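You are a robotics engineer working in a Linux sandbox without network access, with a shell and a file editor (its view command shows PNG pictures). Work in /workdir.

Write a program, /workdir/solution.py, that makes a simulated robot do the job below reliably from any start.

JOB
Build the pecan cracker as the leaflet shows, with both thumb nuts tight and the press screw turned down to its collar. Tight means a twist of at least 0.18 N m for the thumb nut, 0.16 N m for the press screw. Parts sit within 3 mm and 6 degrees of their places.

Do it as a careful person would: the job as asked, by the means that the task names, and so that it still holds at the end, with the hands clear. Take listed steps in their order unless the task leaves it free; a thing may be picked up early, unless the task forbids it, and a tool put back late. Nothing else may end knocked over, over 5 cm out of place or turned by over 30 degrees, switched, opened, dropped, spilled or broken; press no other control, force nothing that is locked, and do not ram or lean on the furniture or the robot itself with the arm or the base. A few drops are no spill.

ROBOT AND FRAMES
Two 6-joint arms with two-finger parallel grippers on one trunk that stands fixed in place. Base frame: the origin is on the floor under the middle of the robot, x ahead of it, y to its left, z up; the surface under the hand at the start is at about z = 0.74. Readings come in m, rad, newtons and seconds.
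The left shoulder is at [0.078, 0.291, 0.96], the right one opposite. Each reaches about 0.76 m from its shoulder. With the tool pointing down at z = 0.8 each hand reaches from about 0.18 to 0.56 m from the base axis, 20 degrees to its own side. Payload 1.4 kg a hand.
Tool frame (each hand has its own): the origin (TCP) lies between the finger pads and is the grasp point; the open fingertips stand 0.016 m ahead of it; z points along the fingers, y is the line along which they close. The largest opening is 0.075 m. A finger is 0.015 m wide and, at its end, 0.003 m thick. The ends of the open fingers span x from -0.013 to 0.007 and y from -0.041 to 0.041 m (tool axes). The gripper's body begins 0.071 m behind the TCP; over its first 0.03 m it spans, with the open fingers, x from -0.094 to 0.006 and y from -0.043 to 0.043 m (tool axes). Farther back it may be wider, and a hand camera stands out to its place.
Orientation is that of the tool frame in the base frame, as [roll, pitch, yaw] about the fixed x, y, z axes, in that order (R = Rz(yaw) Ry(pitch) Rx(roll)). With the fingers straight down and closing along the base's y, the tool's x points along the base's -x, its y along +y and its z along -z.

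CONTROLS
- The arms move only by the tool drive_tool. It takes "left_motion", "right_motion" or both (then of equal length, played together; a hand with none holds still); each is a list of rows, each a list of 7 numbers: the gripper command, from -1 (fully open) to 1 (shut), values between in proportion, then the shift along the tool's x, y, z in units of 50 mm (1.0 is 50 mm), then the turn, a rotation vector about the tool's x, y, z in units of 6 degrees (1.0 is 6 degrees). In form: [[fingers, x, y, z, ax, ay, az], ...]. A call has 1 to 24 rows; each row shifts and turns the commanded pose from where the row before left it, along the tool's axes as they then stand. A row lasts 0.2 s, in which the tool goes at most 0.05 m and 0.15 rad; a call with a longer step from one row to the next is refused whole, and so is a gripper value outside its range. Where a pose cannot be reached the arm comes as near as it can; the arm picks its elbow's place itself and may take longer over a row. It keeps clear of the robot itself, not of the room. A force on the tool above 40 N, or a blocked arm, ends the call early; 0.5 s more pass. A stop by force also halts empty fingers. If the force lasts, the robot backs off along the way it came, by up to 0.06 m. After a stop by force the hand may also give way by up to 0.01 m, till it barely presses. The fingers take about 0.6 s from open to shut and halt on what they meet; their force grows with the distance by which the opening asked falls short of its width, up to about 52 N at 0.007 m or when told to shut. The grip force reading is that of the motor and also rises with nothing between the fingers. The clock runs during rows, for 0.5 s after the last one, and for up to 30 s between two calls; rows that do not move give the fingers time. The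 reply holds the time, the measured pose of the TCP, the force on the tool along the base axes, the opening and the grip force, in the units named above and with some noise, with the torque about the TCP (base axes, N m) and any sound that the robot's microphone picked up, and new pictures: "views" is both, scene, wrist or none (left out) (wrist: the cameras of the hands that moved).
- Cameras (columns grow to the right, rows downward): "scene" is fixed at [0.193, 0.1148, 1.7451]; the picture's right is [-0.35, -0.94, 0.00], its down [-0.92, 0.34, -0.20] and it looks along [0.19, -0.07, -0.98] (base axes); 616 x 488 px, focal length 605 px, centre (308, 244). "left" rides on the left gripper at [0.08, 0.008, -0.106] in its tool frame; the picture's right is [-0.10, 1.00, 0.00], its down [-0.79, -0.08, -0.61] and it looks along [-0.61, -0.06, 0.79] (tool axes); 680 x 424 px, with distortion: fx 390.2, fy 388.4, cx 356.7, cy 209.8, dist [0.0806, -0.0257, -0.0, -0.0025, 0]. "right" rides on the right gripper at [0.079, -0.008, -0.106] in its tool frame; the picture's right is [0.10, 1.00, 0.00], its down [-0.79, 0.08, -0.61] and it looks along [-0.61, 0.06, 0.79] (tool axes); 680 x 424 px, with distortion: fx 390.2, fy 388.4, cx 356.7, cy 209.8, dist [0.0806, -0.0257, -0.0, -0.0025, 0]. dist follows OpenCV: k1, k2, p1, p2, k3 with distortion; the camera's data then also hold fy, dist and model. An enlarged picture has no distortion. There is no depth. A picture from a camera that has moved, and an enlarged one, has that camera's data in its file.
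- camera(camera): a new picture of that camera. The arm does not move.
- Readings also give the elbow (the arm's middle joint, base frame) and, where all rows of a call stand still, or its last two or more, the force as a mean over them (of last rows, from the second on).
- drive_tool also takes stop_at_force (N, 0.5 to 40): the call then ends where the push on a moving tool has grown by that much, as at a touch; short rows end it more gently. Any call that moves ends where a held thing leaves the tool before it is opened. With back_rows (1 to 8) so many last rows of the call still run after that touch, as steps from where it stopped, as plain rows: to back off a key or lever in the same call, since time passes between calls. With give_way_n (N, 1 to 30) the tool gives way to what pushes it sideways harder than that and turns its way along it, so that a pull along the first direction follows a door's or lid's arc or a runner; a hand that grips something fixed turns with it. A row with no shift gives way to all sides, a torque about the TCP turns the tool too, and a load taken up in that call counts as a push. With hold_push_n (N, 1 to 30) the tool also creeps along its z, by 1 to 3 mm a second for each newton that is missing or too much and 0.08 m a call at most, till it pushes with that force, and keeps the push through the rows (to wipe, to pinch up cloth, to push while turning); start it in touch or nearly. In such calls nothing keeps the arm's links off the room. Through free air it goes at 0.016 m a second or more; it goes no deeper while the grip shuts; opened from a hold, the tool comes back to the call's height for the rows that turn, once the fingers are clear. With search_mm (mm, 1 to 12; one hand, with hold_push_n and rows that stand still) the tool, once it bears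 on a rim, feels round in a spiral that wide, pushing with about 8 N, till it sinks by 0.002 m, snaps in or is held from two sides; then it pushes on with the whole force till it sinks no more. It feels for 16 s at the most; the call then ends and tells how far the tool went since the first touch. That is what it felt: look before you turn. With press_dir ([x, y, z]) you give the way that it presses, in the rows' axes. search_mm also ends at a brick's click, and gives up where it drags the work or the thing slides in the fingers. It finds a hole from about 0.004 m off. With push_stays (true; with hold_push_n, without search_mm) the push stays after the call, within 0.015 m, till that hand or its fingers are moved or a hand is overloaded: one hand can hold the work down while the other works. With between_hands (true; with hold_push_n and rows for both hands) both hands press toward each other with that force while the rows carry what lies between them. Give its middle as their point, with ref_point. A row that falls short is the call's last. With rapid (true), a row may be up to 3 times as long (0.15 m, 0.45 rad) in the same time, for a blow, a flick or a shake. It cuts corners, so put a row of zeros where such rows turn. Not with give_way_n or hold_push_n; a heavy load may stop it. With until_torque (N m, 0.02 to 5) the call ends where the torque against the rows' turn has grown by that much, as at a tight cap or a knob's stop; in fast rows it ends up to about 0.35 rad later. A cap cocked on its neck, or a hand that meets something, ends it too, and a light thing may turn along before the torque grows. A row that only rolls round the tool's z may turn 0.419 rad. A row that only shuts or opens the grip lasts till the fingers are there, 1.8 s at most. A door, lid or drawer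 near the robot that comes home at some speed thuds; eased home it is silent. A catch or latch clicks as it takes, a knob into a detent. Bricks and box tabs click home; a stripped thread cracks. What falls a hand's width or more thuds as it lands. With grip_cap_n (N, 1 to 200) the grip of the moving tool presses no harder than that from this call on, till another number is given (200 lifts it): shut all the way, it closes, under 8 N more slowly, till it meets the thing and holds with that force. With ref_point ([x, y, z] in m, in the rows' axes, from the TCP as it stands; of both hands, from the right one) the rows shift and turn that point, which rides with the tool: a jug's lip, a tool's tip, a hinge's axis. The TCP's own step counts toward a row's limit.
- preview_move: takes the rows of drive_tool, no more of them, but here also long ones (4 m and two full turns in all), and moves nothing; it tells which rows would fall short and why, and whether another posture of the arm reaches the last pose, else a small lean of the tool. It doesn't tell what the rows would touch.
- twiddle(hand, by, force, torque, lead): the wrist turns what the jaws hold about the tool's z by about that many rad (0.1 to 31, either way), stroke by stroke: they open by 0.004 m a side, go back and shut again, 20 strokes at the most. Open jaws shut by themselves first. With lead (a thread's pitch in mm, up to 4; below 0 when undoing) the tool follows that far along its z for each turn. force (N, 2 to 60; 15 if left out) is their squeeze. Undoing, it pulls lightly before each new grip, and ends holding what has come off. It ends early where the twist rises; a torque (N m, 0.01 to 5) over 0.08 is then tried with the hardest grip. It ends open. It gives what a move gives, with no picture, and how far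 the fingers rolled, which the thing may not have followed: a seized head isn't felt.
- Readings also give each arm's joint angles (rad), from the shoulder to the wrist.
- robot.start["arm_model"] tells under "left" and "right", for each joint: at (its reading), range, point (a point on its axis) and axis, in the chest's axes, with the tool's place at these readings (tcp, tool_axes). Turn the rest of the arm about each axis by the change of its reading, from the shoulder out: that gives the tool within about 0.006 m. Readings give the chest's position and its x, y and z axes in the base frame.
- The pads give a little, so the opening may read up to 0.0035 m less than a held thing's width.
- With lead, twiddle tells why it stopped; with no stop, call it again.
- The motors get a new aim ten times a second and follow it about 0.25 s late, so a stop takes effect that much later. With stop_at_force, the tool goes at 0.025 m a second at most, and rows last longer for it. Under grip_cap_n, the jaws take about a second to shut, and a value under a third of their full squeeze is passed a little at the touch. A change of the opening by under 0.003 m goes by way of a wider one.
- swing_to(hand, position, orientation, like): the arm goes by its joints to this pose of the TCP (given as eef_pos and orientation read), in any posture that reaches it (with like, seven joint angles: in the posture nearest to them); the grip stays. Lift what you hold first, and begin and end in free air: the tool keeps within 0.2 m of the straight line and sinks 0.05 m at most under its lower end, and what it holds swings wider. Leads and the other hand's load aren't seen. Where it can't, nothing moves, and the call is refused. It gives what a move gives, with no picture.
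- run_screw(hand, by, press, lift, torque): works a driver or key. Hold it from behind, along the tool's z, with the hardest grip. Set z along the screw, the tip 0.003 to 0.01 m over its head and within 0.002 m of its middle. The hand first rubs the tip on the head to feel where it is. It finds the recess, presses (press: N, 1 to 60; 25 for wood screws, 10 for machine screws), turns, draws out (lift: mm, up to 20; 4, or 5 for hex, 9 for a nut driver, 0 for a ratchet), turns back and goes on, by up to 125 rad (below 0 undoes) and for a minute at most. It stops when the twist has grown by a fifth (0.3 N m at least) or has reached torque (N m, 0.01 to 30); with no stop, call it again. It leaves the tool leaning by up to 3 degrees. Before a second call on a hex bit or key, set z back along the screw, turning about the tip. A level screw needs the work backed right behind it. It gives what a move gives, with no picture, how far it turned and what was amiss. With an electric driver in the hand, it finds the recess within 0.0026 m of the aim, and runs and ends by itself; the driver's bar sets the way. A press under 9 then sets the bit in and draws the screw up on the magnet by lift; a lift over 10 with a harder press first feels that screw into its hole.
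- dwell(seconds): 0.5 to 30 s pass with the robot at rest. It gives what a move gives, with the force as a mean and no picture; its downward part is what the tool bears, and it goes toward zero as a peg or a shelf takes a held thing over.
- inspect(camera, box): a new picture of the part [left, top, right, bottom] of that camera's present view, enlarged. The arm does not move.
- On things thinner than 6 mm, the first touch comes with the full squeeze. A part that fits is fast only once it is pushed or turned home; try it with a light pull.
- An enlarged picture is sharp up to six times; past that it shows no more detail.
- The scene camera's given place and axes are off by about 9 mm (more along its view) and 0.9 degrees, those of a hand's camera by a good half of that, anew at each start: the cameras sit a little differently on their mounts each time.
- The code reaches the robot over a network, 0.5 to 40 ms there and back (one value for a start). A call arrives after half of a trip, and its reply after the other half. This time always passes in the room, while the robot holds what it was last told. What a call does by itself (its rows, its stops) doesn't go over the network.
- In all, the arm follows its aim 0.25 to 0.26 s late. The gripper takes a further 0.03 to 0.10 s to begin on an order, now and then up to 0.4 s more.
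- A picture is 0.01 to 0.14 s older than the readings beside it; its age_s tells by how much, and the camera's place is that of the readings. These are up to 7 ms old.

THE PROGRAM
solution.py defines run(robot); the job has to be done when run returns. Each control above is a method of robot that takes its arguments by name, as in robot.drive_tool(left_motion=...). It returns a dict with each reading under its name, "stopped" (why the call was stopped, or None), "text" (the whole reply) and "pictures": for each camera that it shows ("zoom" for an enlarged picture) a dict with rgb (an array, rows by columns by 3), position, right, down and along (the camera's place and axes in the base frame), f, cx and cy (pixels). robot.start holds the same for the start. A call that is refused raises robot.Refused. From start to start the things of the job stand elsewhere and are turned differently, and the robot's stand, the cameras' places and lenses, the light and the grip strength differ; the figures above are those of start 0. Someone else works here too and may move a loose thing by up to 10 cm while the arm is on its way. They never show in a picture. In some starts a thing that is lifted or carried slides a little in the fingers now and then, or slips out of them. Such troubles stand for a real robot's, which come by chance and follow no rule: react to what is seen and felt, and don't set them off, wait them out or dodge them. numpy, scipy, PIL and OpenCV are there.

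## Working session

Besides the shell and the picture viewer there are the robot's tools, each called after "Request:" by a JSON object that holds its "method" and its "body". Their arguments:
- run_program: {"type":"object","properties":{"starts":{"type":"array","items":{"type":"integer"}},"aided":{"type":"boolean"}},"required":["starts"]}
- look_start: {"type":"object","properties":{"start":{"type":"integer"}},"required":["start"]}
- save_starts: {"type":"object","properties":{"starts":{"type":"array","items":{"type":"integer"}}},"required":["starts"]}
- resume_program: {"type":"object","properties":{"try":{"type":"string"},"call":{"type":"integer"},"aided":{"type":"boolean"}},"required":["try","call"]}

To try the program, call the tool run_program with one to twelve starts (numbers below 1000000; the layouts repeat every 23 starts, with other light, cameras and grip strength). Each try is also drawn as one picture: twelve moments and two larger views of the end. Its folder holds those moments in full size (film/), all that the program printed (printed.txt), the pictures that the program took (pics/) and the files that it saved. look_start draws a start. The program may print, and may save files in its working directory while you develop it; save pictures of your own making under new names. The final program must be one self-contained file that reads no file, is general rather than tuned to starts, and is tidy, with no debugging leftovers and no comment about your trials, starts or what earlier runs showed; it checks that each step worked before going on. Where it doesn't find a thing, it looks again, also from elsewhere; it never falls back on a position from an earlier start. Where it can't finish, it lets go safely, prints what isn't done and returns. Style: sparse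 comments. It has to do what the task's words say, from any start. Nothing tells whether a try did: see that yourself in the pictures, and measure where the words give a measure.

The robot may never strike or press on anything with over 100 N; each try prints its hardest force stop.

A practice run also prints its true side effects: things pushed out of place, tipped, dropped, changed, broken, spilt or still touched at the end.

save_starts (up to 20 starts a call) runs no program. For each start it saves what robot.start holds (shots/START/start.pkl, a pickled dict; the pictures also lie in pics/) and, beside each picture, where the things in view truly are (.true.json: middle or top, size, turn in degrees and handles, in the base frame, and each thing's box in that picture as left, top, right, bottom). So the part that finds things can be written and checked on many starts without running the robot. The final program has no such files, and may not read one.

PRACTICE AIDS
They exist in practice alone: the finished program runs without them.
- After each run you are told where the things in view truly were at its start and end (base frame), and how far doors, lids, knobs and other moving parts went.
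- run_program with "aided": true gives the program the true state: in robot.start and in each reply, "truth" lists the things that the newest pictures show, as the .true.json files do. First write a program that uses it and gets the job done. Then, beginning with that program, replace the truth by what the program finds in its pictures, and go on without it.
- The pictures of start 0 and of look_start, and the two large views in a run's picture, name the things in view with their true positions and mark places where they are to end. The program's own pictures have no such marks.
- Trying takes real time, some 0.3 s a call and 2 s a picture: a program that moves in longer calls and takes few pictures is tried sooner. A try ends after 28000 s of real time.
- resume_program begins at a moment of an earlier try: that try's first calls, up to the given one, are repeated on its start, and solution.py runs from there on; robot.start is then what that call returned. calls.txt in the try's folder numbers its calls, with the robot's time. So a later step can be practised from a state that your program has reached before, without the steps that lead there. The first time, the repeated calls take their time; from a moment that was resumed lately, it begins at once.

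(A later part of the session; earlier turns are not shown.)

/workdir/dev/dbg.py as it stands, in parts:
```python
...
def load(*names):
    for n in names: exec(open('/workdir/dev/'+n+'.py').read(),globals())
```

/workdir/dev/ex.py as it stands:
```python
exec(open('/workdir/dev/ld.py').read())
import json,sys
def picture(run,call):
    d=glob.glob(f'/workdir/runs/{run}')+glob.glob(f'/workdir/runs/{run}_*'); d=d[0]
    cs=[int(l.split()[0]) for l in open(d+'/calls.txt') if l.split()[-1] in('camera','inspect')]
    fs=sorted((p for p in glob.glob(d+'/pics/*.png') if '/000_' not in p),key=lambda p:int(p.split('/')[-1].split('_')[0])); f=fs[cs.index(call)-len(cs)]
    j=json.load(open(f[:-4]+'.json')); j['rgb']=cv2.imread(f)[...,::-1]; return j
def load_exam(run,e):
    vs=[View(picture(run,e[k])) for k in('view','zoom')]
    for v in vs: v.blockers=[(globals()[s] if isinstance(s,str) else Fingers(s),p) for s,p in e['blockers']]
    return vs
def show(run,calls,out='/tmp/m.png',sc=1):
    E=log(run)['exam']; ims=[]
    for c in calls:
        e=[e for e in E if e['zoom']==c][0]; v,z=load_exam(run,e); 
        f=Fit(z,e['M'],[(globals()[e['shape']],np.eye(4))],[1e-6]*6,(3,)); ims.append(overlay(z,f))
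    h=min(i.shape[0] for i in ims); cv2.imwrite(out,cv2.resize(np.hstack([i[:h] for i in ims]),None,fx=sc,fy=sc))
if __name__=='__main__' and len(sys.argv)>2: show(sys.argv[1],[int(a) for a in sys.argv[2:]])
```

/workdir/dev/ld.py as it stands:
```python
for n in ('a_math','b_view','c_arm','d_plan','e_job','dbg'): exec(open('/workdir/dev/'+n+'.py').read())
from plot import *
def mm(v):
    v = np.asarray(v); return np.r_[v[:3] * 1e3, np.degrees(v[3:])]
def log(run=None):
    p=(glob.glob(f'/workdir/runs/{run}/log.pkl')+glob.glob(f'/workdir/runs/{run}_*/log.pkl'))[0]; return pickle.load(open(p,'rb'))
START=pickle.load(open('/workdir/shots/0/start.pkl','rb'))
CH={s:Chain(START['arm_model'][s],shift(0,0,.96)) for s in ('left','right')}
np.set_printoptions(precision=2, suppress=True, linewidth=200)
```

```bash
cd /workdir/dev; cat b_view.py
```

```text
# ---------------------------------------------------------------- pictures

RED, WARM, YELLOW, LIGHT, ANY = range(5)


def tints(rgb):
    """Three hues that do not change in shadow, and the brightness."""
    r, g, b = rgb[..., 0], rgb[..., 1], rgb[..., 2]
    total = r + g + b + 15
    return np.stack([(r - g) / total, (r - b) / total, (g - b) / total, 0.25 * np.log(total)], -1)


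def disc(n):
    return cv2.getStructuringElement(cv2.MORPH_ELLIPSE, (n, n))


def grow(mask, n):
    return cv2.dilate(mask.astype(np.uint8), disc(n)) > 0


def closed(mask, n):
    return ~grow(~grow(mask, n), n)


def opened(mask, n):
    return grow(~grow(~mask, n), n)


class View:
    """One picture with its lens; `stated` is the camera's pose as the robot reads it."""

    def __init__(self, picture):
        self.img = picture['rgb'].astype(np.float32)
        self.h, self.w = self.img.shape[:2]
        self.f = np.array([picture['f'], picture.get('fy', picture['f'])])
        self.c = np.array([picture['cx'], picture['cy']]) - 0.5
        self.dist = np.array(picture.get('dist', np.zeros(5)), float)
        u, _, v = np.linalg.svd(np.array([picture['right'], picture['down'], picture['along']]).T)
        self.stated = rigid(u @ v, picture['position'])
        self.blockers = []

    def project(self, X):
        X = np.asarray(X, float)
        z = np.maximum(X[..., 2], 1e-3)
        x, y = X[..., 0] / z, X[..., 1] / z
        k1, k2, p1, p2, _ = self.dist
        r = np.minimum(x * x + y * y, 1.8)
        k = 1 + k1 * r + k2 * r * r
        return np.stack([x * k + 2 * p1 * x * y + p2 * (r + 2 * x * x),
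                         y * k + p1 * (r + 2 * y * y) + 2 * p2 * x * y], -1) * self.f + self.c

    def rays(self, uv):
        uv = np.asarray(uv, float)
        X = np.concatenate([(uv - self.c) / self.f, np.ones(uv.shape[:-1] + (1,))], -1)
        for _ in range(6):
            X[..., :2] += (uv - self.project(X)) / self.f
        return X

    def inside(self, uv, border=3):
        return np.all((uv >= border) & (uv <= np.array([self.w, self.h]) - 1 - border), -1)

    def grid(self, corner=(0, 0), size=None, step=1):
        w, h = (self.w, self.h) if size is None else size
        return np.stack(np.meshgrid(np.arange(0, w, step), np.arange(0, h, step)), -1) + corner

    def hidden(self, grid, pad, depth=1.0):
        """The pixels of a grid that are covered by blockers nearer than a depth."""
        coarse = grid[::4, ::4] + 1.5
        X, mask = depth * self.rays(coarse).reshape(-1, 3), np.zeros(coarse.shape[:2], np.uint8)
        for shape, pose in self.blockers:
            for solid in shape.solids:
                mask |= crosses(apply(inv(pose), X), inv(pose)[:3, 3], solid, pad).reshape(mask.shape)
        return cv2.resize(mask, grid.shape[1::-1], interpolation=cv2.INTER_NEAREST) > 0

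    def sample(self, uv, img=None):
        uv = uv.astype(np.float32)
        return cv2.remap(self.img if img is None else img, uv[..., 0], uv[..., 1],
                         cv2.INTER_LINEAR, borderMode=cv2.BORDER_REPLICATE)


# ---------------------------------------------------------------- shapes of the parts

def arc(centre, r, n, start=0.0, end=2 * np.pi):
    a = start + (end - start) * (np.arange(n) + 0.5) / n
    out = np.c_[np.cos(a), np.sin(a), np.zeros(n)]
    return np.asarray(centre) + np.reshape(r, (-1, 1)) * out, out


def segment(a, b, n):
    return np.asarray(a) + np.outer((np.arange(n) + 0.5) / n, np.subtract(b, a))


class Outline:
    """Points on the edges that a shape shows to an eye, with the colour step to expect outward."""

    def __init__(self, eye, fine):
        self.eye, self.fine, self.rows = eye, fine, []

    def add(self, X, out, along, kind, sign, weight=1.0, side=0):
        X = np.asarray(X, float)
        out = np.broadcast_to(out, X.shape)
        facing = np.sum((self.eye - X) * out, 1) - 0.005
        rows = np.c_[X, out, np.broadcast_to(along, X.shape), np.tile([kind, sign, weight], (len(X), 1))]
        self.rows.append(rows[side * facing >= 0])

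    def level(self, X, out, kind, sign, weight=1.0, side=0):
        """A level edge; `side` keeps only its near (1) or its far half (-1), as it is for an eye above it."""
        self.add(X, out, np.cross(UP, out), kind, sign, weight, side * np.sign(self.eye[2] - X[:, 2]))

    def ring(self, centre, r, n, *how, **more):
        self.level(*arc(centre, r, n), *how, **more)

    def lobed(self, r, swell, lobes, ends, n, *how):
        """The silhouette of an upright prism with a wavy rim; its two ends have a height and a rounding."""
        a = 2 * np.pi * (np.arange(n) + 0.5) / n
        r, slope = r + swell * np.cos(lobes * a), -lobes * swell * np.sin(lobes * a)
        X, radial = arc(np.zeros(3), r, n)
        out = radial * r[:, None] - np.cross(UP, radial) * slope[:, None]
        out /= norm(out, axis=1, keepdims=True)
        for (z, rounding), end in zip(ends, (-1, 1)):
            sight = (self.eye - X - z * UP) / norm(self.eye - X - z * UP, axis=1, keepdims=True)
            facing, side = np.sum(sight * out, 1), -end * np.sign(self.eye[2] - z)
            clear = (side * facing > -0.03) & (side * np.sum(sight * radial, 1) > -0.03)
            tangent = np.arctan2(np.abs(facing), np.abs(sight[:, 2]))[:, None]
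            rim = X + z * UP + rounding * (radial * (np.cos(tangent) - 1) - end * UP * (1 - np.sin(tangent)))
            self.level(rim[clear], out[clear], *how)
        if norm(self.eye[:2]) > abs(self.eye[2]):
            (z0, a), (z1, b) = ends
            across = (X - self.eye) @ np.cross(UP, self.eye) / ((X - self.eye)[:, :2] @ self.eye[:2])
            for k in (across.argmin(), across.argmax()):
                self.add(segment(X[k] + (z0 + a) * UP, X[k] + (z1 - b) * UP, n // 8), radial[k], UP, *how)

    def flanks(self, centre, r, z0, z1, n, *how):
        d = self.eye[:2] - centre[:2]
        if norm(d) > 2 * r:
            for s in (-1, 1):
                out = rz(math.atan2(d[1], d[0]) + s * math.acos(r / norm(d)))[:, 0]
                foot = np.r_[centre[:2], 0] + r * out
                self.add(segment(foot + z0 * UP, foot + z1 * UP, n), out, UP, *how)

    def rectangle(self, a, b, corner, z, n, *how, **more):
        for s in (-1, 1):
            self.level(segment([corner - a, s * b, z], [a - corner, s * b, z], n), [0, s, 0], *how, **more)
            self.level(segment([s * a, corner - b, z], [s * a, b - corner, z], max(6, int(n * b / a))),
                       [s, 0, 0], *how, **more)
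        for k, (sx, sy) in enumerate([(1, 1), (-1, 1), (-1, -1), (1, -1)] if corner else []):
            self.level(*arc([sx * (a - corner), sy * (b - corner), z], corner, 6, k * np.pi / 2, (k + 1) * np.pi / 2),
                       *how, **more)


def box(a, b, z0, z1, x=0.0):
    return np.array([[1, 0, 0, x + a], [-1, 0, 0, a - x], [0, 1, 0, b], [0, -1, 0, b], [0, 0, 1, z1], [0, 0, -1, -z0]]), None


def can(r, z0, z1, x=0.0):
    return np.array([[0, 0, 1, z1], [0, 0, -1, -z0]]), (x, r)


def crosses(X, eye, solid, pad):
    """Which lines from X to the eye pass through a solid: half spaces, and for a can an upright tube."""
    planes, tube = solid
    d = eye - X
    rate = d @ planes[:, :3].T
    t = (planes[:, 3] + pad - X @ planes[:, :3].T) / np.where(np.abs(rate) < 1e-9, 1e-9, rate)
    t0, t1 = np.where(rate <= -1e-9, t, 0).max(1).clip(0), np.where(rate > -1e-9, t, 1).min(1).clip(None, 1)
    if tube is None:
        return t1 > t0
    o = X[:, :2] - [tube[0], 0]
    t = np.clip(-np.sum(o * d[:, :2], 1) / (np.sum(d[:, :2] ** 2, 1) + 1e-12), t0, t1)
    return (t1 > t0) & (norm(o + t[:, None] * d[:, :2], axis=1) < tube[1] + pad)


def distance(X, solid):
    """About how far points lie outside a solid."""
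    planes, tube = solid
    out = X @ planes[:, :3].T - planes[:, 3]
    if tube is not None:
        out = np.c_[out, np.hypot(X[:, 0] - tube[0], X[:, 1]) - tube[1]]
    return norm(out.clip(0), axis=1) + out.max(1).clip(None, 0)


@functools.lru_cache(None)
def corners(shape):
    points = []
    for planes, tube in shape.solids:
        for z in (planes[-2, 3], -planes[-1, 3]):
            points += (list(arc([tube[0], 0, z], tube[1], 16)[0]) if tube else
                       list(itertools.product(np.linspace(planes[0, 3], -planes[1, 3], 7), planes[2:4, 3] * [1, -1], [z])))
    return np.array(points)


def lowest(shape, pose):
    return apply(pose, corners(shape))[:, 2].min()


def highest(shape, pose):
    return apply(pose, corners(shape))[:, 2].max()


def waist(shape, pose):
    return apply(pose, shape.WAIST * UP)


def resting(shape, R, spot):
    """The pose with axes R in which a part rests on a level, with its waist over a spot."""
    T = rigid(R, spot - R @ UP * shape.WAIST)
    return shift(z=spot[2] - lowest(shape, T)) @ T


class Fingers:
    """The gripper as its own camera sees it, in the tool's frame."""
    END = 0.016

    def __init__(self, width):
        self.solids = [box(0.05, 0.046, -0.1, -0.059, -0.043)]
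        for s in (-1, 1):
            plate = [[1, 0, 0, 0.0065], [0, -s, 0, -width / 2], [0, 0.95 * s, 0.3, 0.95 * width / 2 + 0.0085], [0, 0, -1, 0.06]]
            self.solids += [(np.array(plate + [[0, 0, 1, self.END], [-0.69, 0, 0.72, 0.0165]]), None),
                            (np.array(plate + [[0, 0, 1, -0.005], [-0.47, 0, 0.88, 0.007]]), None)]

    @staticmethod
    def tips(width):
        return np.array([[0.006, s * (width / 2 + 0.0017), 0.0155] for s in (-1, 1)])


class Base:
    name, radius, height, period, TURNS = 'base', 0.1, 0.117, np.pi, (1, 1)
    WAIST, PLATE, POST, SHOULDER = 0.016, 0.018, 0.06, 0.0905
    solids = [box(0.09, 0.04, 0, 0.016)] + [
        solid for x in (-POST, POST) for solid in (can(0.0075, 0.018, 0.0905, x), can(0.004, 0.09, 0.1165, x))]

    @staticmethod
    def outline(o):
        o.rectangle(0.0945, 0.0435, 0.016, 0.0161, 36, RED, -1, side=-1)
        for x in (-Base.POST, Base.POST):
            c = np.array([x, 0, 0])
            o.ring(c + Base.SHOULDER * UP, 0.0074, 24, WARM, 1)
            o.flanks(c, 0.0038, 0.107, 0.115, 6, WARM, 1)
            o.ring(c + Base.height * UP, 0.003, 14, WARM, 1, side=-1)
            if o.fine:
                o.flanks(c, 0.0074, 0.025, 0.087, 12, ANY, 0, 0.5)
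                o.ring(c + 0.0182 * UP, 0.0074, 14, ANY, 0, 0.5, side=1)
        if o.fine:
            o.ring(0.025 * UP, 0.021, 48, LIGHT, -1, 0.7)
            o.ring(0.025 * UP, 0.0159, 40, LIGHT, 1, 0.7)


# For each loose part: WAIST is the height of its middle and HOLD that of the fingertips on it; WIDTH and OPEN are
# gripper openings; TOUCH, REST and HOME are its heights over the table when it first meets the cracker, when it has
# slid on and when it is home. LIES are the tilts in which it may come to rest, each with a number of directions;
# on the cracker it may also lean.
LEANS = [(30, 8), (150, 8)]


class Cup:
    name, radius, height, period, TURNS = 'anvil cup', 0.014, 0.026, 0, (1, 1)
    WAIST, HOLD, WIDTH, OPEN = 0.013, 0.014, 0.027, 0.046
    TOUCH, REST, HOME, LEAD = 0.025, 0.018, 0.018, 0
    LIES = [(0, 1), (90, 12), (180, 1)]
    solids = [can(0.014, 0, 0.0255)]

    @staticmethod
    def outline(o):
        rounding = 0.0009 * (1 - math.tan(math.atan2(norm(o.eye[:2]), abs(o.eye[2])) / 2)) + 0.00003
        o.ring((0.026 - rounding) * UP, 0.014, 48, YELLOW, -1, side=-1)
        o.ring(rounding * UP, 0.014, 48, YELLOW, -1, side=1)
        o.flanks(np.zeros(3), 0.014, 0.002, 0.024, 12, YELLOW, -1)
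        if o.fine:
            o.ring(0.026 * UP, 0.0111, 48, ANY, 0)


class Bridge:
    name, radius, height, period, TURNS = 'bridge', 0.078, 0.024, np.pi, (1, 1)
    WAIST, HOLD, WIDTH, OPEN = 0.012, 0.0175, 0.0283, 0.046
    TOUCH, REST, HOME, LEAD = 0.1165, 0.0905, 0.0905, 0
    BAR, LIES = 0.016, [(0, 11), (90, 18), (180, 11)]
    solids = [box(0.077, 0.015, 0, BAR), can(0.014, BAR, 0.024)]

    @staticmethod
    def outline(o):
        o.rectangle(0.077, 0.01485, 0, Bridge.BAR, 36, RED, -1, side=-1)
        o.rectangle(0.077, 0.01485, 0, 0.0003, 36, RED, -1, 0.5, side=1)
        o.ring(0.0241 * UP, 0.0146, 36, YELLOW, -1, side=-1)
        for x in (-Base.POST, Base.POST):
            o.ring([x, 0, Bridge.BAR], 0.0047, 20, LIGHT, 1)
        if o.eye[2] < 0:
            for x, r in ((-Base.POST, 0.0047), (0, 0.0075), (Base.POST, 0.0047)):
                o.ring([x, 0, 0], r, 20, ANY, 0)
        if o.fine:
            o.rectangle(0.077, 0.01485, 0, Bridge.BAR, 36, ANY, 0, 0.7, side=1)
            o.ring(0.0241 * UP, 0.0146, 36, ANY, 0, side=1)
            o.ring(0.0241 * UP, 0.008, 28, ANY, 0, 0.7)


class Bush:
    solids = Bridge.solids[1:]


class Nut:
    name, radius, height, period, TURNS = 'thumb nut', 0.014, 0.017, np.pi / 12, (1, 5)
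    WAIST, HOLD, WIDTH, OPEN = 0.01, 0.004, 0.0265, 0.046
    TOUCH, REST, HOME, LEAD = 0.117, 0.1135, 0.1065, 0.00125
    LIES = [(0, 1), (90, 12), (180, 1)]
    solids = [can(0.0132, 0.0038, 0.016), can(0.009, 0, 0.0038)]

    @staticmethod
    def outline(o):
        o.lobed(0.01365, 0.00035, 24, [(0.0038, 0), (0.0161, 0)], 144, YELLOW, -1)
        o.ring(0.017 * UP, 0.00435, 28, ANY, 0, 0.5)
        if o.eye[2] < 0.5 * norm(o.eye[:2]):
            o.ring(np.zeros(3), 0.009, 48, ANY, 0)
            o.ring(np.zeros(3), 0.0053, 28, ANY, 0)
            o.ring(0.0038 * UP, 0.0124, 48, ANY, 0, 0.5)
            o.flanks(np.zeros(3), 0.009, 0.0003, 0.0035, 4, ANY, 0)
        if o.fine:
            o.ring(0.017 * UP, 0.0124, 48, ANY, 0, 0.5)


class Screw:
    name, radius, height, period, TURNS = 'press screw', 0.0235, 0.075, np.pi / 3, (3, 6)
    WAIST, HOLD, WIDTH, OPEN = 0.065, 0.058, 0.045, 0.072
    TOUCH, REST, HOME, LEAD = 0.1155, 0.089, 0.0795, 0.0015
    COLLAR, LIES = 0.036, [(0, 1), (74, 12), (87, 12), (180, 1)]
    solids = [can(0.0205, 0.058, 0.072), can(0.011, COLLAR, 0.058), can(0.005, 0, COLLAR)]

    @staticmethod
    def outline(o):
        o.lobed(0.022, 0.00147, 6, [(0.0577, 0.0012), (0.0741, 0.0039)], 96, LIGHT, 1)
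        if o.fine:
            o.flanks(np.zeros(3), 0.0049, 0.002, 0.026, 12, ANY, 0, 0.7)
            o.ring(0.0017 * UP, 0.0049, 16, ANY, 0, 0.5, side=1)
            for z in (Screw.COLLAR, 0.0402):
                o.ring(z * UP, 0.0108, 32, ANY, 0, 0.5, side=1)


class Block:
    """A wooden block that is only in the way; it is known by the hole in its top."""
    name, radius, WAIST = 'block', 0.05, 0.04
    solids = [can(0.048, 0, 0.04)]


class Edges:
    """The visible edge points of some placed shapes, as seen from `eye`, in their common frame."""

    def __init__(self, shapes, eye, fine, blockers=()):
        rows = []
        for i, (shape, pose) in enumerate(shapes):
            o = Outline(apply(inv(pose), eye), fine)
            shape.outline(o)
            r = np.vstack(o.rows)
            r[:, :3], r[:, 3:6], r[:, 6:9] = apply(pose, r[:, :3]), r[:, 3:6] @ pose[:3, :3].T, r[:, 6:9] @ pose[:3, :3].T
            for k, (other, where) in enumerate([*shapes, *blockers]):
                back = inv(where)
                for solid in other.solids:
                    r = r[~crosses(apply(back, r[:, :3]), apply(back, eye), solid, 0.001 if k >= len(shapes) else -0.0005)]
            rows.append(np.c_[r, np.full(len(r), i)])
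        r = np.vstack(rows)
        self.X, self.out, self.along = r[:, :3], r[:, 3:6], r[:, 6:9]
        self.kind, self.sign, self.weight, self.owner = r[:, 9].astype(int), r[:, 10], r[:, 11], r[:, 12].astype(int)

    def in_picture(self, view, M):
        P, R = apply(M, self.X), M[:3, :3]
        uv = view.project(P)
        t = view.project(P + 1e-4 * self.along @ R.T) - uv
        t /= norm(t, axis=1, keepdims=True) + 1e-12
        n = np.c_[t[:, 1], -t[:, 0]]
        n *= np.sign(np.sum(n * (view.project(P + 1e-4 * self.out @ R.T) - uv), 1))[:, None]
        return uv, n, t, view.inside(uv) & (P[:, 2] > 0.02)

    def seek(self, view, uv, n, t, reach):
        """How far along each normal the picture's edge lies, and how strong it is."""
        step = max(0.5, reach / 14)
        k, g = int(np.ceil(reach / step)), max(1, round(1 / step))
        s = np.arange(-k - g, k + g + 1) * step
        line = uv[:, None] + s[None, :, None] * n[:, None]
        c = sum(view.sample(line + a * t[:, None]) for a in (-1.5, 0, 1.5)) / 3
        F, s, i = tints(c), s[g:-g], np.arange(len(uv))
        sharp = norm(c[:, 2 * g:] - c[:, :-2 * g], axis=2) / (c.sum(2).mean(1, keepdims=True) + 15)
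        signed = (F[:, 2 * g:] - F[:, :-2 * g])[i, :, np.minimum(self.kind, LIGHT)] * self.sign[:, None]
        v = np.where((self.kind == ANY)[:, None], sharp, signed)
        peak = np.zeros(v.shape, bool)
        peak[:, 1:-1] = (v[:, 1:-1] >= v[:, :-2]) & (v[:, 1:-1] > v[:, 2:])
        j = np.clip(np.argmax(np.where(peak, v * np.exp(-(s / reach) ** 2), 0), 1), 1, len(s) - 2)
        a, b, c = v[i, j - 1], v[i, j], v[i, j + 1]
        off = s[j] + step * np.clip(0.5 * (a - c) / np.minimum(a - 2 * b + c, -1e-9), -0.5, 0.5)
        return off, np.where(peak[i, j], b, 0)


class Fit:
    """Lays the shapes' edges on a picture. M is their pose in the camera's frame."""

    def __init__(self, view, M, shapes, spread, reaches, prior=None):
        self.spread, self.prior = spread, M if prior is None else prior
        stiff = np.diag(1 / np.square(spread))
        for reach in reaches:
            near = [(shape, inv(M) @ pose) for shape, pose in view.blockers]
            edges = Edges(shapes, inv(M)[:3, 3], reach <= 3, near)
            if len(edges.X) < 6:
                self.M, self.score, self.seen, self.info = M, 0.0, 0, np.zeros((6, 6))
                return
            uv, n, t, ok = edges.in_picture(view, M)
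            off, strength = edges.seek(view, uv, n, t, reach)
            found, target = ok & (strength > 0.012), uv + off[:, None] * n
            trust, c = found * edges.weight * np.clip(strength / 0.04, 0, 1), max(0.5, reach / 4)
            for power in (1, 1, 2, 2):
                P = apply(M, edges.X)
                uv = view.project(P)
                miss = np.sum((target - uv) * n, 1)
                pull = np.stack([np.sum((view.project(P + 1e-5 * a) - uv) * n, 1) / 1e-5 for a in M[:3, :3].T], 1)
                J = np.c_[pull, np.cross(edges.X, pull)]
                w = trust / (1 + (miss / c) ** 2) ** power / (2 * c) ** 2
                self.info = J.T @ (J * w[:, None])
                M = M @ twist(np.linalg.solve(self.info + stiff, J.T @ (w * miss) - stiff @ untwist(inv(self.prior) @ M)))
        self.M, self.uv, self.ok, self.seen = M, uv, ok, int(ok.sum())
        self.hit = found & (np.abs(miss) < max(1, 0.00025 * view.f[0] / norm(M[:3, 3])))
        self.score = self.hit.sum() / max(self.seen, 1)

    def merit(self):
        """The score, lessened where few edge points show."""
        return self.score * min(self.seen / 45, 1)

    def evidence(self):
        """Edge points that are there, less those that are missing."""
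        return self.seen * (2 * self.score - 1)


def slide(view, M, shapes, span, blur):
    """Slides the shapes over the picture to where their edges fit best."""
    edges = Edges(shapes, inv(M)[:3, 3], False)
    uv, n, _, _ = edges.in_picture(view, M)
    steps, margin = np.arange(-span, span + 1, blur), span + 3 * blur
    corner, end = np.clip([uv.min(0) - margin, uv.max(0) + margin], 0, [view.w - 8, view.h - 8]).astype(int)
    grid = view.grid(corner, end - corner + 8)
    F, clear = cv2.GaussianBlur(tints(view.sample(grid)), (0, 0), blur), ~view.hidden(grid, 0, M[2, 3])[..., None]
    slopes = [np.pad(cv2.Sobel(F, -1, *d, scale=blur / 8) * clear, ((1, 1), (1, 1), (0, 0))) for d in ((1, 0), (0, 1))]
    moves = np.stack(np.meshgrid(steps, steps), -1).reshape(-1, 1, 2)
    at = np.clip(np.round(uv).astype(int) - corner + moves + 1, 0, end - corner + 9)
    gx, gy = (g[at[..., 1], at[..., 0], np.minimum(edges.kind, LIGHT)] for g in slopes)
    score = np.clip((gx * n[:, 0] + gy * n[:, 1]) * edges.sign, 0, 0.04) @ edges.weight
    a, b = view.rays(uv.mean(0) + [(0, 0), moves[np.argmax(score), 0]])
    return rigid(rot(np.cross(a, b) / norm(a) / norm(b))) @ M


def match(view, shape, M, spread, reaches, span=0.0, prior=None, turns=1):
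    """The best fit of one shape; with a span (in m) it is first slid over its level."""
    spread, shapes, fits = np.r_[spread[:5], spread[5] if shape.period else 0.001], [(shape, np.eye(4))], []
    for k in range(turns):
        turn = rigid(rz(shape.period * k / turns))
        start = M @ turn
        if span:
            centre = apply(start, shape.height / 2 * UP)
            pixels = int(np.clip(span * view.f[0] / centre[2], 8, 90))
            slid = apply(slide(view, start, shapes, pixels, 2 + pixels // 50), shape.height / 2 * UP)
            start = shift(*slid * (centre @ view.stated[2, :3]) / (slid @ view.stated[2, :3]) - centre) @ start
        fits.append(Fit(view, start, shapes, spread, reaches, None if prior is None else prior @ turn))
    return max(fits, key=Fit.merit)


def refine(zoom, rough):
    """The best close fit, given some rough ones. A middling one is tried again from beside it."""
    best = {}
    for x, y in ((0, 0), (0, 1), (0, -1), (1, 0), (-1, 0)):
        for shape, fit in rough:
            fit = match(zoom, shape, shift(0.003 * x, 0.003 * y) @ fit.M, fit.spread, (12, 8, 5, 3, 3), 0, fit.prior, shape.TURNS[1])
            best[shape] = max(fit, best.get(shape, fit), key=Fit.evidence)
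        shape = max(best, key=lambda s: best[s].merit())
        if not 0.25 < best[shape].score < 0.75:
            break
    return shape, best[shape]


def in_line(eye, point, z):
    return eye + (point - eye) * (z - eye[2]) / (point[2] - eye[2])


def lies(shape, kinds, eye, point, yaw, level):
    """The poses in which a part may rest on a level so that an eye sees its waist in line with a point."""
    for tilt, ways in kinds:
        for way in yaw + np.arange(ways) * 2 * np.pi / ways:
            pose = resting(shape, rz(way) @ rot([rad(tilt), 0, 0]), level * UP)
            yield shift(*in_line(eye, point, waist(shape, pose)[2]) - waist(shape, pose)) @ pose


def blobs(mask, wood, seen, share=0.55):
    """The pixels of each patch of a mask that has wood for most of its surroundings."""
    count, labels, stats, _ = cv2.connectedComponentsWithStats(mask.astype(np.uint8))
    for k in range(1, count):
        x, y, w, h, area = stats[k]
        if area >= 10:
            n = 2 * int(np.clip(0.15 * math.sqrt(area), 2, 10)) + 1
            left, top = max(x - 2 * n, 0), max(y - 2 * n, 0)
            at = slice(top, y + h + 2 * n), slice(left, x + w + 2 * n)
            patch = labels[at] == k
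            around = grow(patch, 2 * n + 1) & ~grow(patch, n) & seen[at]
            if np.sum(around & wood[at]) > share * around.sum():
                yield np.argwhere(patch)[:, ::-1] + [left, top]


class Colours:
    """Sorts a picture's pixels by how they differ from the table's wood."""

    def __init__(self, view, camera, table):
        self.view, self.camera, self.table = view, camera, table
        F, self.seen = tints(cv2.GaussianBlur(view.img, (0, 0), 0.7)), ~view.hidden(view.grid(), 0.003)
        X = self.ground(view.grid(step=4), 0)
        near = (np.abs(X[..., 0] - 0.42) < 0.22) & (np.abs(X[..., 1] - 0.1) < 0.4)
        sample = F[::4, ::4][near & self.seen[::4, ::4] & (F[::4, ::4, YELLOW] > 0.05) & (F[::4, ::4, LIGHT] > 1.35)]
        if len(sample) < 100:
            sample, self.seen = F[0], np.zeros_like(self.seen)
        usual = np.median(sample, 0)
        red, _, yellow, light = np.moveaxis(F - usual, -1, 0)
        grey = F[..., WARM] < 0.6 * usual[WARM]
        self.paint = (red > 0.11) & (yellow < 0.01) & self.seen
        self.brass = ((yellow > 0.075) & (light > -0.3) | (red < -0.035) & (light > 0.03) & (F[..., YELLOW] > 0.05)) & self.seen
        self.dark = (light < -0.08) & grey & self.seen
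        self.pit = (light < cv2.medianBlur((100 + 100 * light).astype(np.uint8), 41) / 100 - 1.14) & self.seen
        self.pale = (light > -0.08) & (F[..., WARM] < 0.4 * usual[WARM]) & self.seen
        self.wood = ~grey & (light > -0.25) & ~self.paint & self.seen

    def ground(self, uv, z):
        rays, eye = self.view.rays(uv) @ self.camera[:3, :3].T, self.camera[:3, 3]
        return eye + rays * ((self.table + z - eye[2]) / np.minimum(rays[..., 2:], -0.05))

    def at(self, mask, X):
        """The mask's values at points of the room."""
        P = apply(inv(self.camera), X)
        uv = self.view.project(P)
        u, v = np.moveaxis(np.clip(uv, 0, [self.view.w - 1, self.view.h - 1]).astype(int), -1, 0)
        return mask[v, u] & self.view.inside(uv) & (P[..., 2] > 0.05)

    def sized(self, uv, z):
        """The foot and the radius of a round thing that shows these pixels at a height."""
        place = self.ground(uv.mean(0), z)
        P = apply(inv(self.camera), place)
        return place - z * UP, math.sqrt(len(uv) / np.pi * P[2] / norm(P)) * P[2] / self.view.f[0]

    def suspects(self, strays=()):
        """Where the picture has the colours of a part: the shapes that it may be, and a first guess of the pose.
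        Strays may also lie on the cracker."""
        found, brass = [], closed(self.brass, 5)
        for uv in blobs(closed(self.paint | self.brass, 9), self.wood, self.seen):
            if self.sized(uv, 0.016)[1] > 0.022 and self.paint[uv[:, 1], uv[:, 0]].mean() > 0.4:
                middle, sides, angle = cv2.minAreaRect(self.ground(uv[::3], 0.016)[:, :2].astype(np.float32))
                yaw = rad(angle) + np.pi / 2 * (sides[1] > sides[0])
                found.append(([Base] if min(sides) > 0.065 else [Bridge], rigid(rz(yaw), (*middle, self.table))))
                brass[uv[:, 1], uv[:, 0]] &= min(sides) > 0.05
        plain = self.wood & ~grow(self.paint | self.brass | self.dark & ~self.pit, 5)
        for mask, shapes, z, least, most in (
                (brass, [Cup, Nut] + [Bridge] * (Bridge in strays), 0.011, 0.0095, 0.022),
                (opened(closed(self.dark, 5), 7), [Screw], 0.066, 0.012, 0.03),
                (self.pit, [Block], 0.04, 0.0038, 0.0068)):
            around, share, length = (plain, 0.95, 0.85) if Block in shapes else (self.wood, 0.55, 1.25)
            if set(shapes) & set(strays):
                around, least, most = self.wood | self.paint, 0.75 * least, 1.6 * most
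            for uv in blobs(mask, around, self.seen, share):
                place, radius = self.sized(uv, z)
                if least < radius < most and norm(uv - uv.mean(0), axis=1).max() < length * math.sqrt(len(uv)):
                    found.append((shapes, shift(*place)))
        return [(shapes, T) for shapes, T in found if 0.16 < T[0, 3] < 0.78 and abs(T[1, 3]) < 0.58]


def fingertips(views, expected):
    """The pixels of the fingertips, from pictures with different backgrounds."""
    img, tips = np.percentile([v.img[..., 0] for v in views], 75, axis=0).astype(np.float32), []
    for u, v in expected.astype(int):
        window = img[v - 50:v + 70, u - 60:u + 60]
        dark = cv2.morphologyEx((window < 0.55 * np.percentile(window, 80)).astype(np.uint8), cv2.MORPH_OPEN, disc(3))
        labels = cv2.connectedComponents(dark)[1]
        ys, xs = np.nonzero(labels == 1 + np.argmax(np.bincount(labels[-10:].ravel(), minlength=2)[1:]))
        if not len(ys):
            return None
        x, y = int(xs[ys < ys.min() + 3].mean() + u - 60), int(ys.min() + v - 50)
        patch = cv2.resize(cv2.getRectSubPix(img, (25, 21), (x, y + 2)), None, fx=8, fy=8, interpolation=cv2.INTER_CUBIC)
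        ys, xs = np.nonzero(patch <= (np.median(patch[:40]) + np.percentile(patch, 3)) / 2)
        tips.append([(xs[ys < ys.min() + 24].mean() + 0.5) / 8 - 12.5 + x, ys.min() / 8 - 8.5 + y])
    return np.array(tips)
```

```bash
cd /workdir; ls shots | head -30; python3 - <<'E'
import json,glob
f=sorted(glob.glob('/workdir/shots/0/pics/*scene*.true.json'))[0]
d=json.load(open(f))
for t in (d if isinstance(d,list) else d.get('things',d)):
    print({k:v for k,v in t.items() if k in('name','centre','top','size')})
E
cat dev/t48.py; cat dev/st.py; cat dev/tr.sh; ls runs | tail -20
```

```text
0
1
10
11
2
3
4
5
6
7
8
9
{'name': 'cracker base', 'centre': [0.471, 0.098, 0.798], 'size': [0.19, 0.088, 0.117]}
{'name': 'anvil cup', 'centre': [0.337, 0.141, 0.753], 'size': [0.028, 0.028, 0.026]}
{'name': 'cracker bridge', 'centre': [0.448, 0.326, 0.752], 'size': [0.154, 0.03, 0.024]}
{'name': 'thumb nut', 'centre': [0.237, -0.135, 0.748], 'size': [0.028, 0.028, 0.017]}
{'name': 'thumb nut', 'centre': [0.29, -0.171, 0.748], 'size': [0.028, 0.028, 0.017]}
{'name': 'press screw', 'centre': [0.28, -0.006, 0.777], 'size': [0.047, 0.047, 0.075]}
{'name': 'oak block', 'centre': [0.405, -0.19, 0.76], 'size': [0.07, 0.07, 0.04]}
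{'name': 'cracker leaflet', 'centre': [0.709, 0.162, 0.873], 'size': [0.42, 0.193, 0.265]}
exec(open('/workdir/dev/ld.py').read())
import sys
for run in sys.argv[1:]:
    L=log(run)['log']
    for i,e in enumerate(L):
        if 'left the tool' in (e['r']['stopped'] or '') and e['name']=='drive_tool' and 'left the tool' not in (L[i-1]['r']['stopped'] or ''):
            side='left' if 'left_motion' in e['kw'] else 'right'; a=e['arms'][side]; p=(a['pose']@a['hold'])[:3,3]; p0=(L[i-1]['arms'][side]['pose']@a['hold'])[:3,3]
            before={ (t['name'],tuple(t['centre'])) for l in L[:i] for t in l['r'].get('truth',[]) if 'centre' in t}
            new=[]
            for l in L[i:i+14]:
                for t in l['r'].get('truth',[]):
                    if 'centre' in t and t['name'] in('thumb nut','anvil cup','cracker bridge','press screw') and (t['name'],tuple(t['centre'])) not in before and t['centre'][2]<.79:
                        before.add((t['name'],tuple(t['centre']))); new.append(f"{t['name']} {t['centre']} tilt {t['tilt']}")
            print(run,i+1,'from',p0,'at',p,'|',new[:2])
exec(open('/workdir/dev/ex.py').read().split("if __name__")[0])
class FakeRobot:
    class Refused(Exception): pass
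    def preview_move(self,**k): return dict(text='every row is in reach')
def state(run,call):
    class U(pickle.Unpickler):
        def persistent_load(self,i): return FakeRobot() if i=='robot' else None if i=='none' else globals()[i]
        def find_class(self,m,n): return globals()[n] if n in globals() and not m.startswith('numpy') and m!='builtins' else super().find_class(m,n)
    j=U(open(glob.glob(f'/workdir/runs/{run}*/state_{call}.pkl')[0],'rb')).load(); j.make_way=lambda a:None
    return j
def sh(g): return 'NONE' if g is None else f'{g.cost:4.1f} {g.arm.side[0]} p{np.degrees(g.pitch):.0f} {np.degrees(g.take):.0f}>{np.degrees(g.put):.0f}/{np.degrees(g.sweep):.0f}'
#!/bin/bash
# tr.sh RUN from to [extra exclusion]
awk -v a=$2 -v b=$3 '$1>=a && $1<=b' /workdir/runs/$1*/trace.txt | grep -v "settle\|overlook\|KEPT\|recover\|survey${4:+\|$4}" | sed -E 's/( [A-Za-z]+:[0-9.]+\/[0-9]+){3,}( [A-Za-z]+:[0-9.]+\/[0-9]+)/ ..\2/; s/ +/ /g; s/lag \[[^]]*\]//' | cut -c1-190
028_start0
029_start0
030_start1
030_start10
030_start4
030_start5
030_start6
030_start8
031_start8
032_start10
032_start4
032_start8
033_start0
034_start0
035_start0
036_start0
037_start25
037_start26
037_start32
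037_start34
```

View /workdir/start0/pics/000_scene.png

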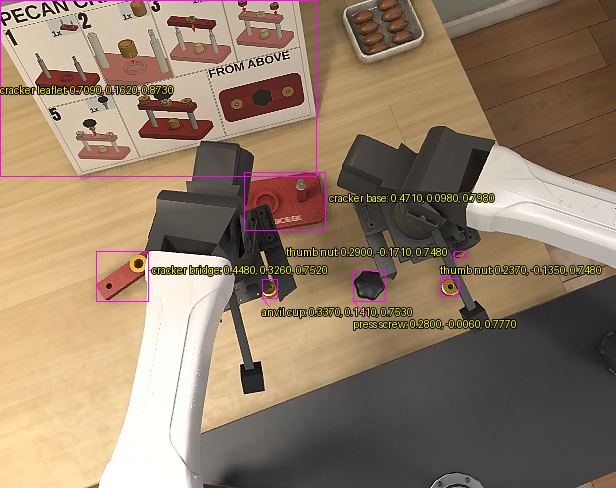

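```bash
cd /workdir/dev; mkdir -p v5; cp [a-e]_*.py x_dev.py v5/; cat ed.py; cat ex.py | head -60; cat ld.py
```

```text
def sub(f,a,b,n=1):
    s=open(f).read(); assert s.count(a)>=1,(f,a); open(f,'w').write(s.replace(a,b) if n==0 else s.replace(a,b,n))
def between(f,a,b,new):
    s=open(f).read(); i=s.index(a); j=s.index(b,i+len(a)) if b else len(s); open(f,'w').write(s[:i]+new+s[j:])
exec(open('/workdir/dev/ld.py').read())
import json,sys
def picture(run,call):
    d=glob.glob(f'/workdir/runs/{run}')+glob.glob(f'/workdir/runs/{run}_*'); d=d[0]
    cs=[int(l.split()[0]) for l in open(d+'/calls.txt') if l.split()[-1] in('camera','inspect')]
    fs=sorted((p for p in glob.glob(d+'/pics/*.png') if '/000_' not in p),key=lambda p:int(p.split('/')[-1].split('_')[0])); f=fs[cs.index(call)-len(cs)]
    j=json.load(open(f[:-4]+'.json')); j['rgb']=cv2.imread(f)[...,::-1]; return j
def load_exam(run,e):
    vs=[View(picture(run,e[k])) for k in('view','zoom')]
    for v in vs: v.blockers=[(globals()[s] if isinstance(s,str) else Fingers(s),p) for s,p in e['blockers']]
    return vs
def show(run,calls,out='/tmp/m.png',sc=1):
    E=log(run)['exam']; ims=[]
    for c in calls:
        e=[e for e in E if e['zoom']==c][0]; v,z=load_exam(run,e); 
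        f=Fit(z,e['M'],[(globals()[e['shape']],np.eye(4))],[1e-6]*6,(3,)); ims.append(overlay(z,f))
    h=min(i.shape[0] for i in ims); cv2.imwrite(out,cv2.resize(np.hstack([i[:h] for i in ims]),None,fx=sc,fy=sc))
if __name__=='__main__' and len(sys.argv)>2: show(sys.argv[1],[int(a) for a in sys.argv[2:]])
for n in ('a_math','b_view','c_arm','d_plan','e_job','dbg'): exec(open('/workdir/dev/'+n+'.py').read())
from plot import *
def mm(v):
    v = np.asarray(v); return np.r_[v[:3] * 1e3, np.degrees(v[3:])]
def log(run=None):
    p=(glob.glob(f'/workdir/runs/{run}/log.pkl')+glob.glob(f'/workdir/runs/{run}_*/log.pkl'))[0]; return pickle.load(open(p,'rb'))
START=pickle.load(open('/workdir/shots/0/start.pkl','rb'))
CH={s:Chain(START['arm_model'][s],shift(0,0,.96)) for s in ('left','right')}
np.set_printoptions(precision=2, suppress=True, linewidth=200)
```

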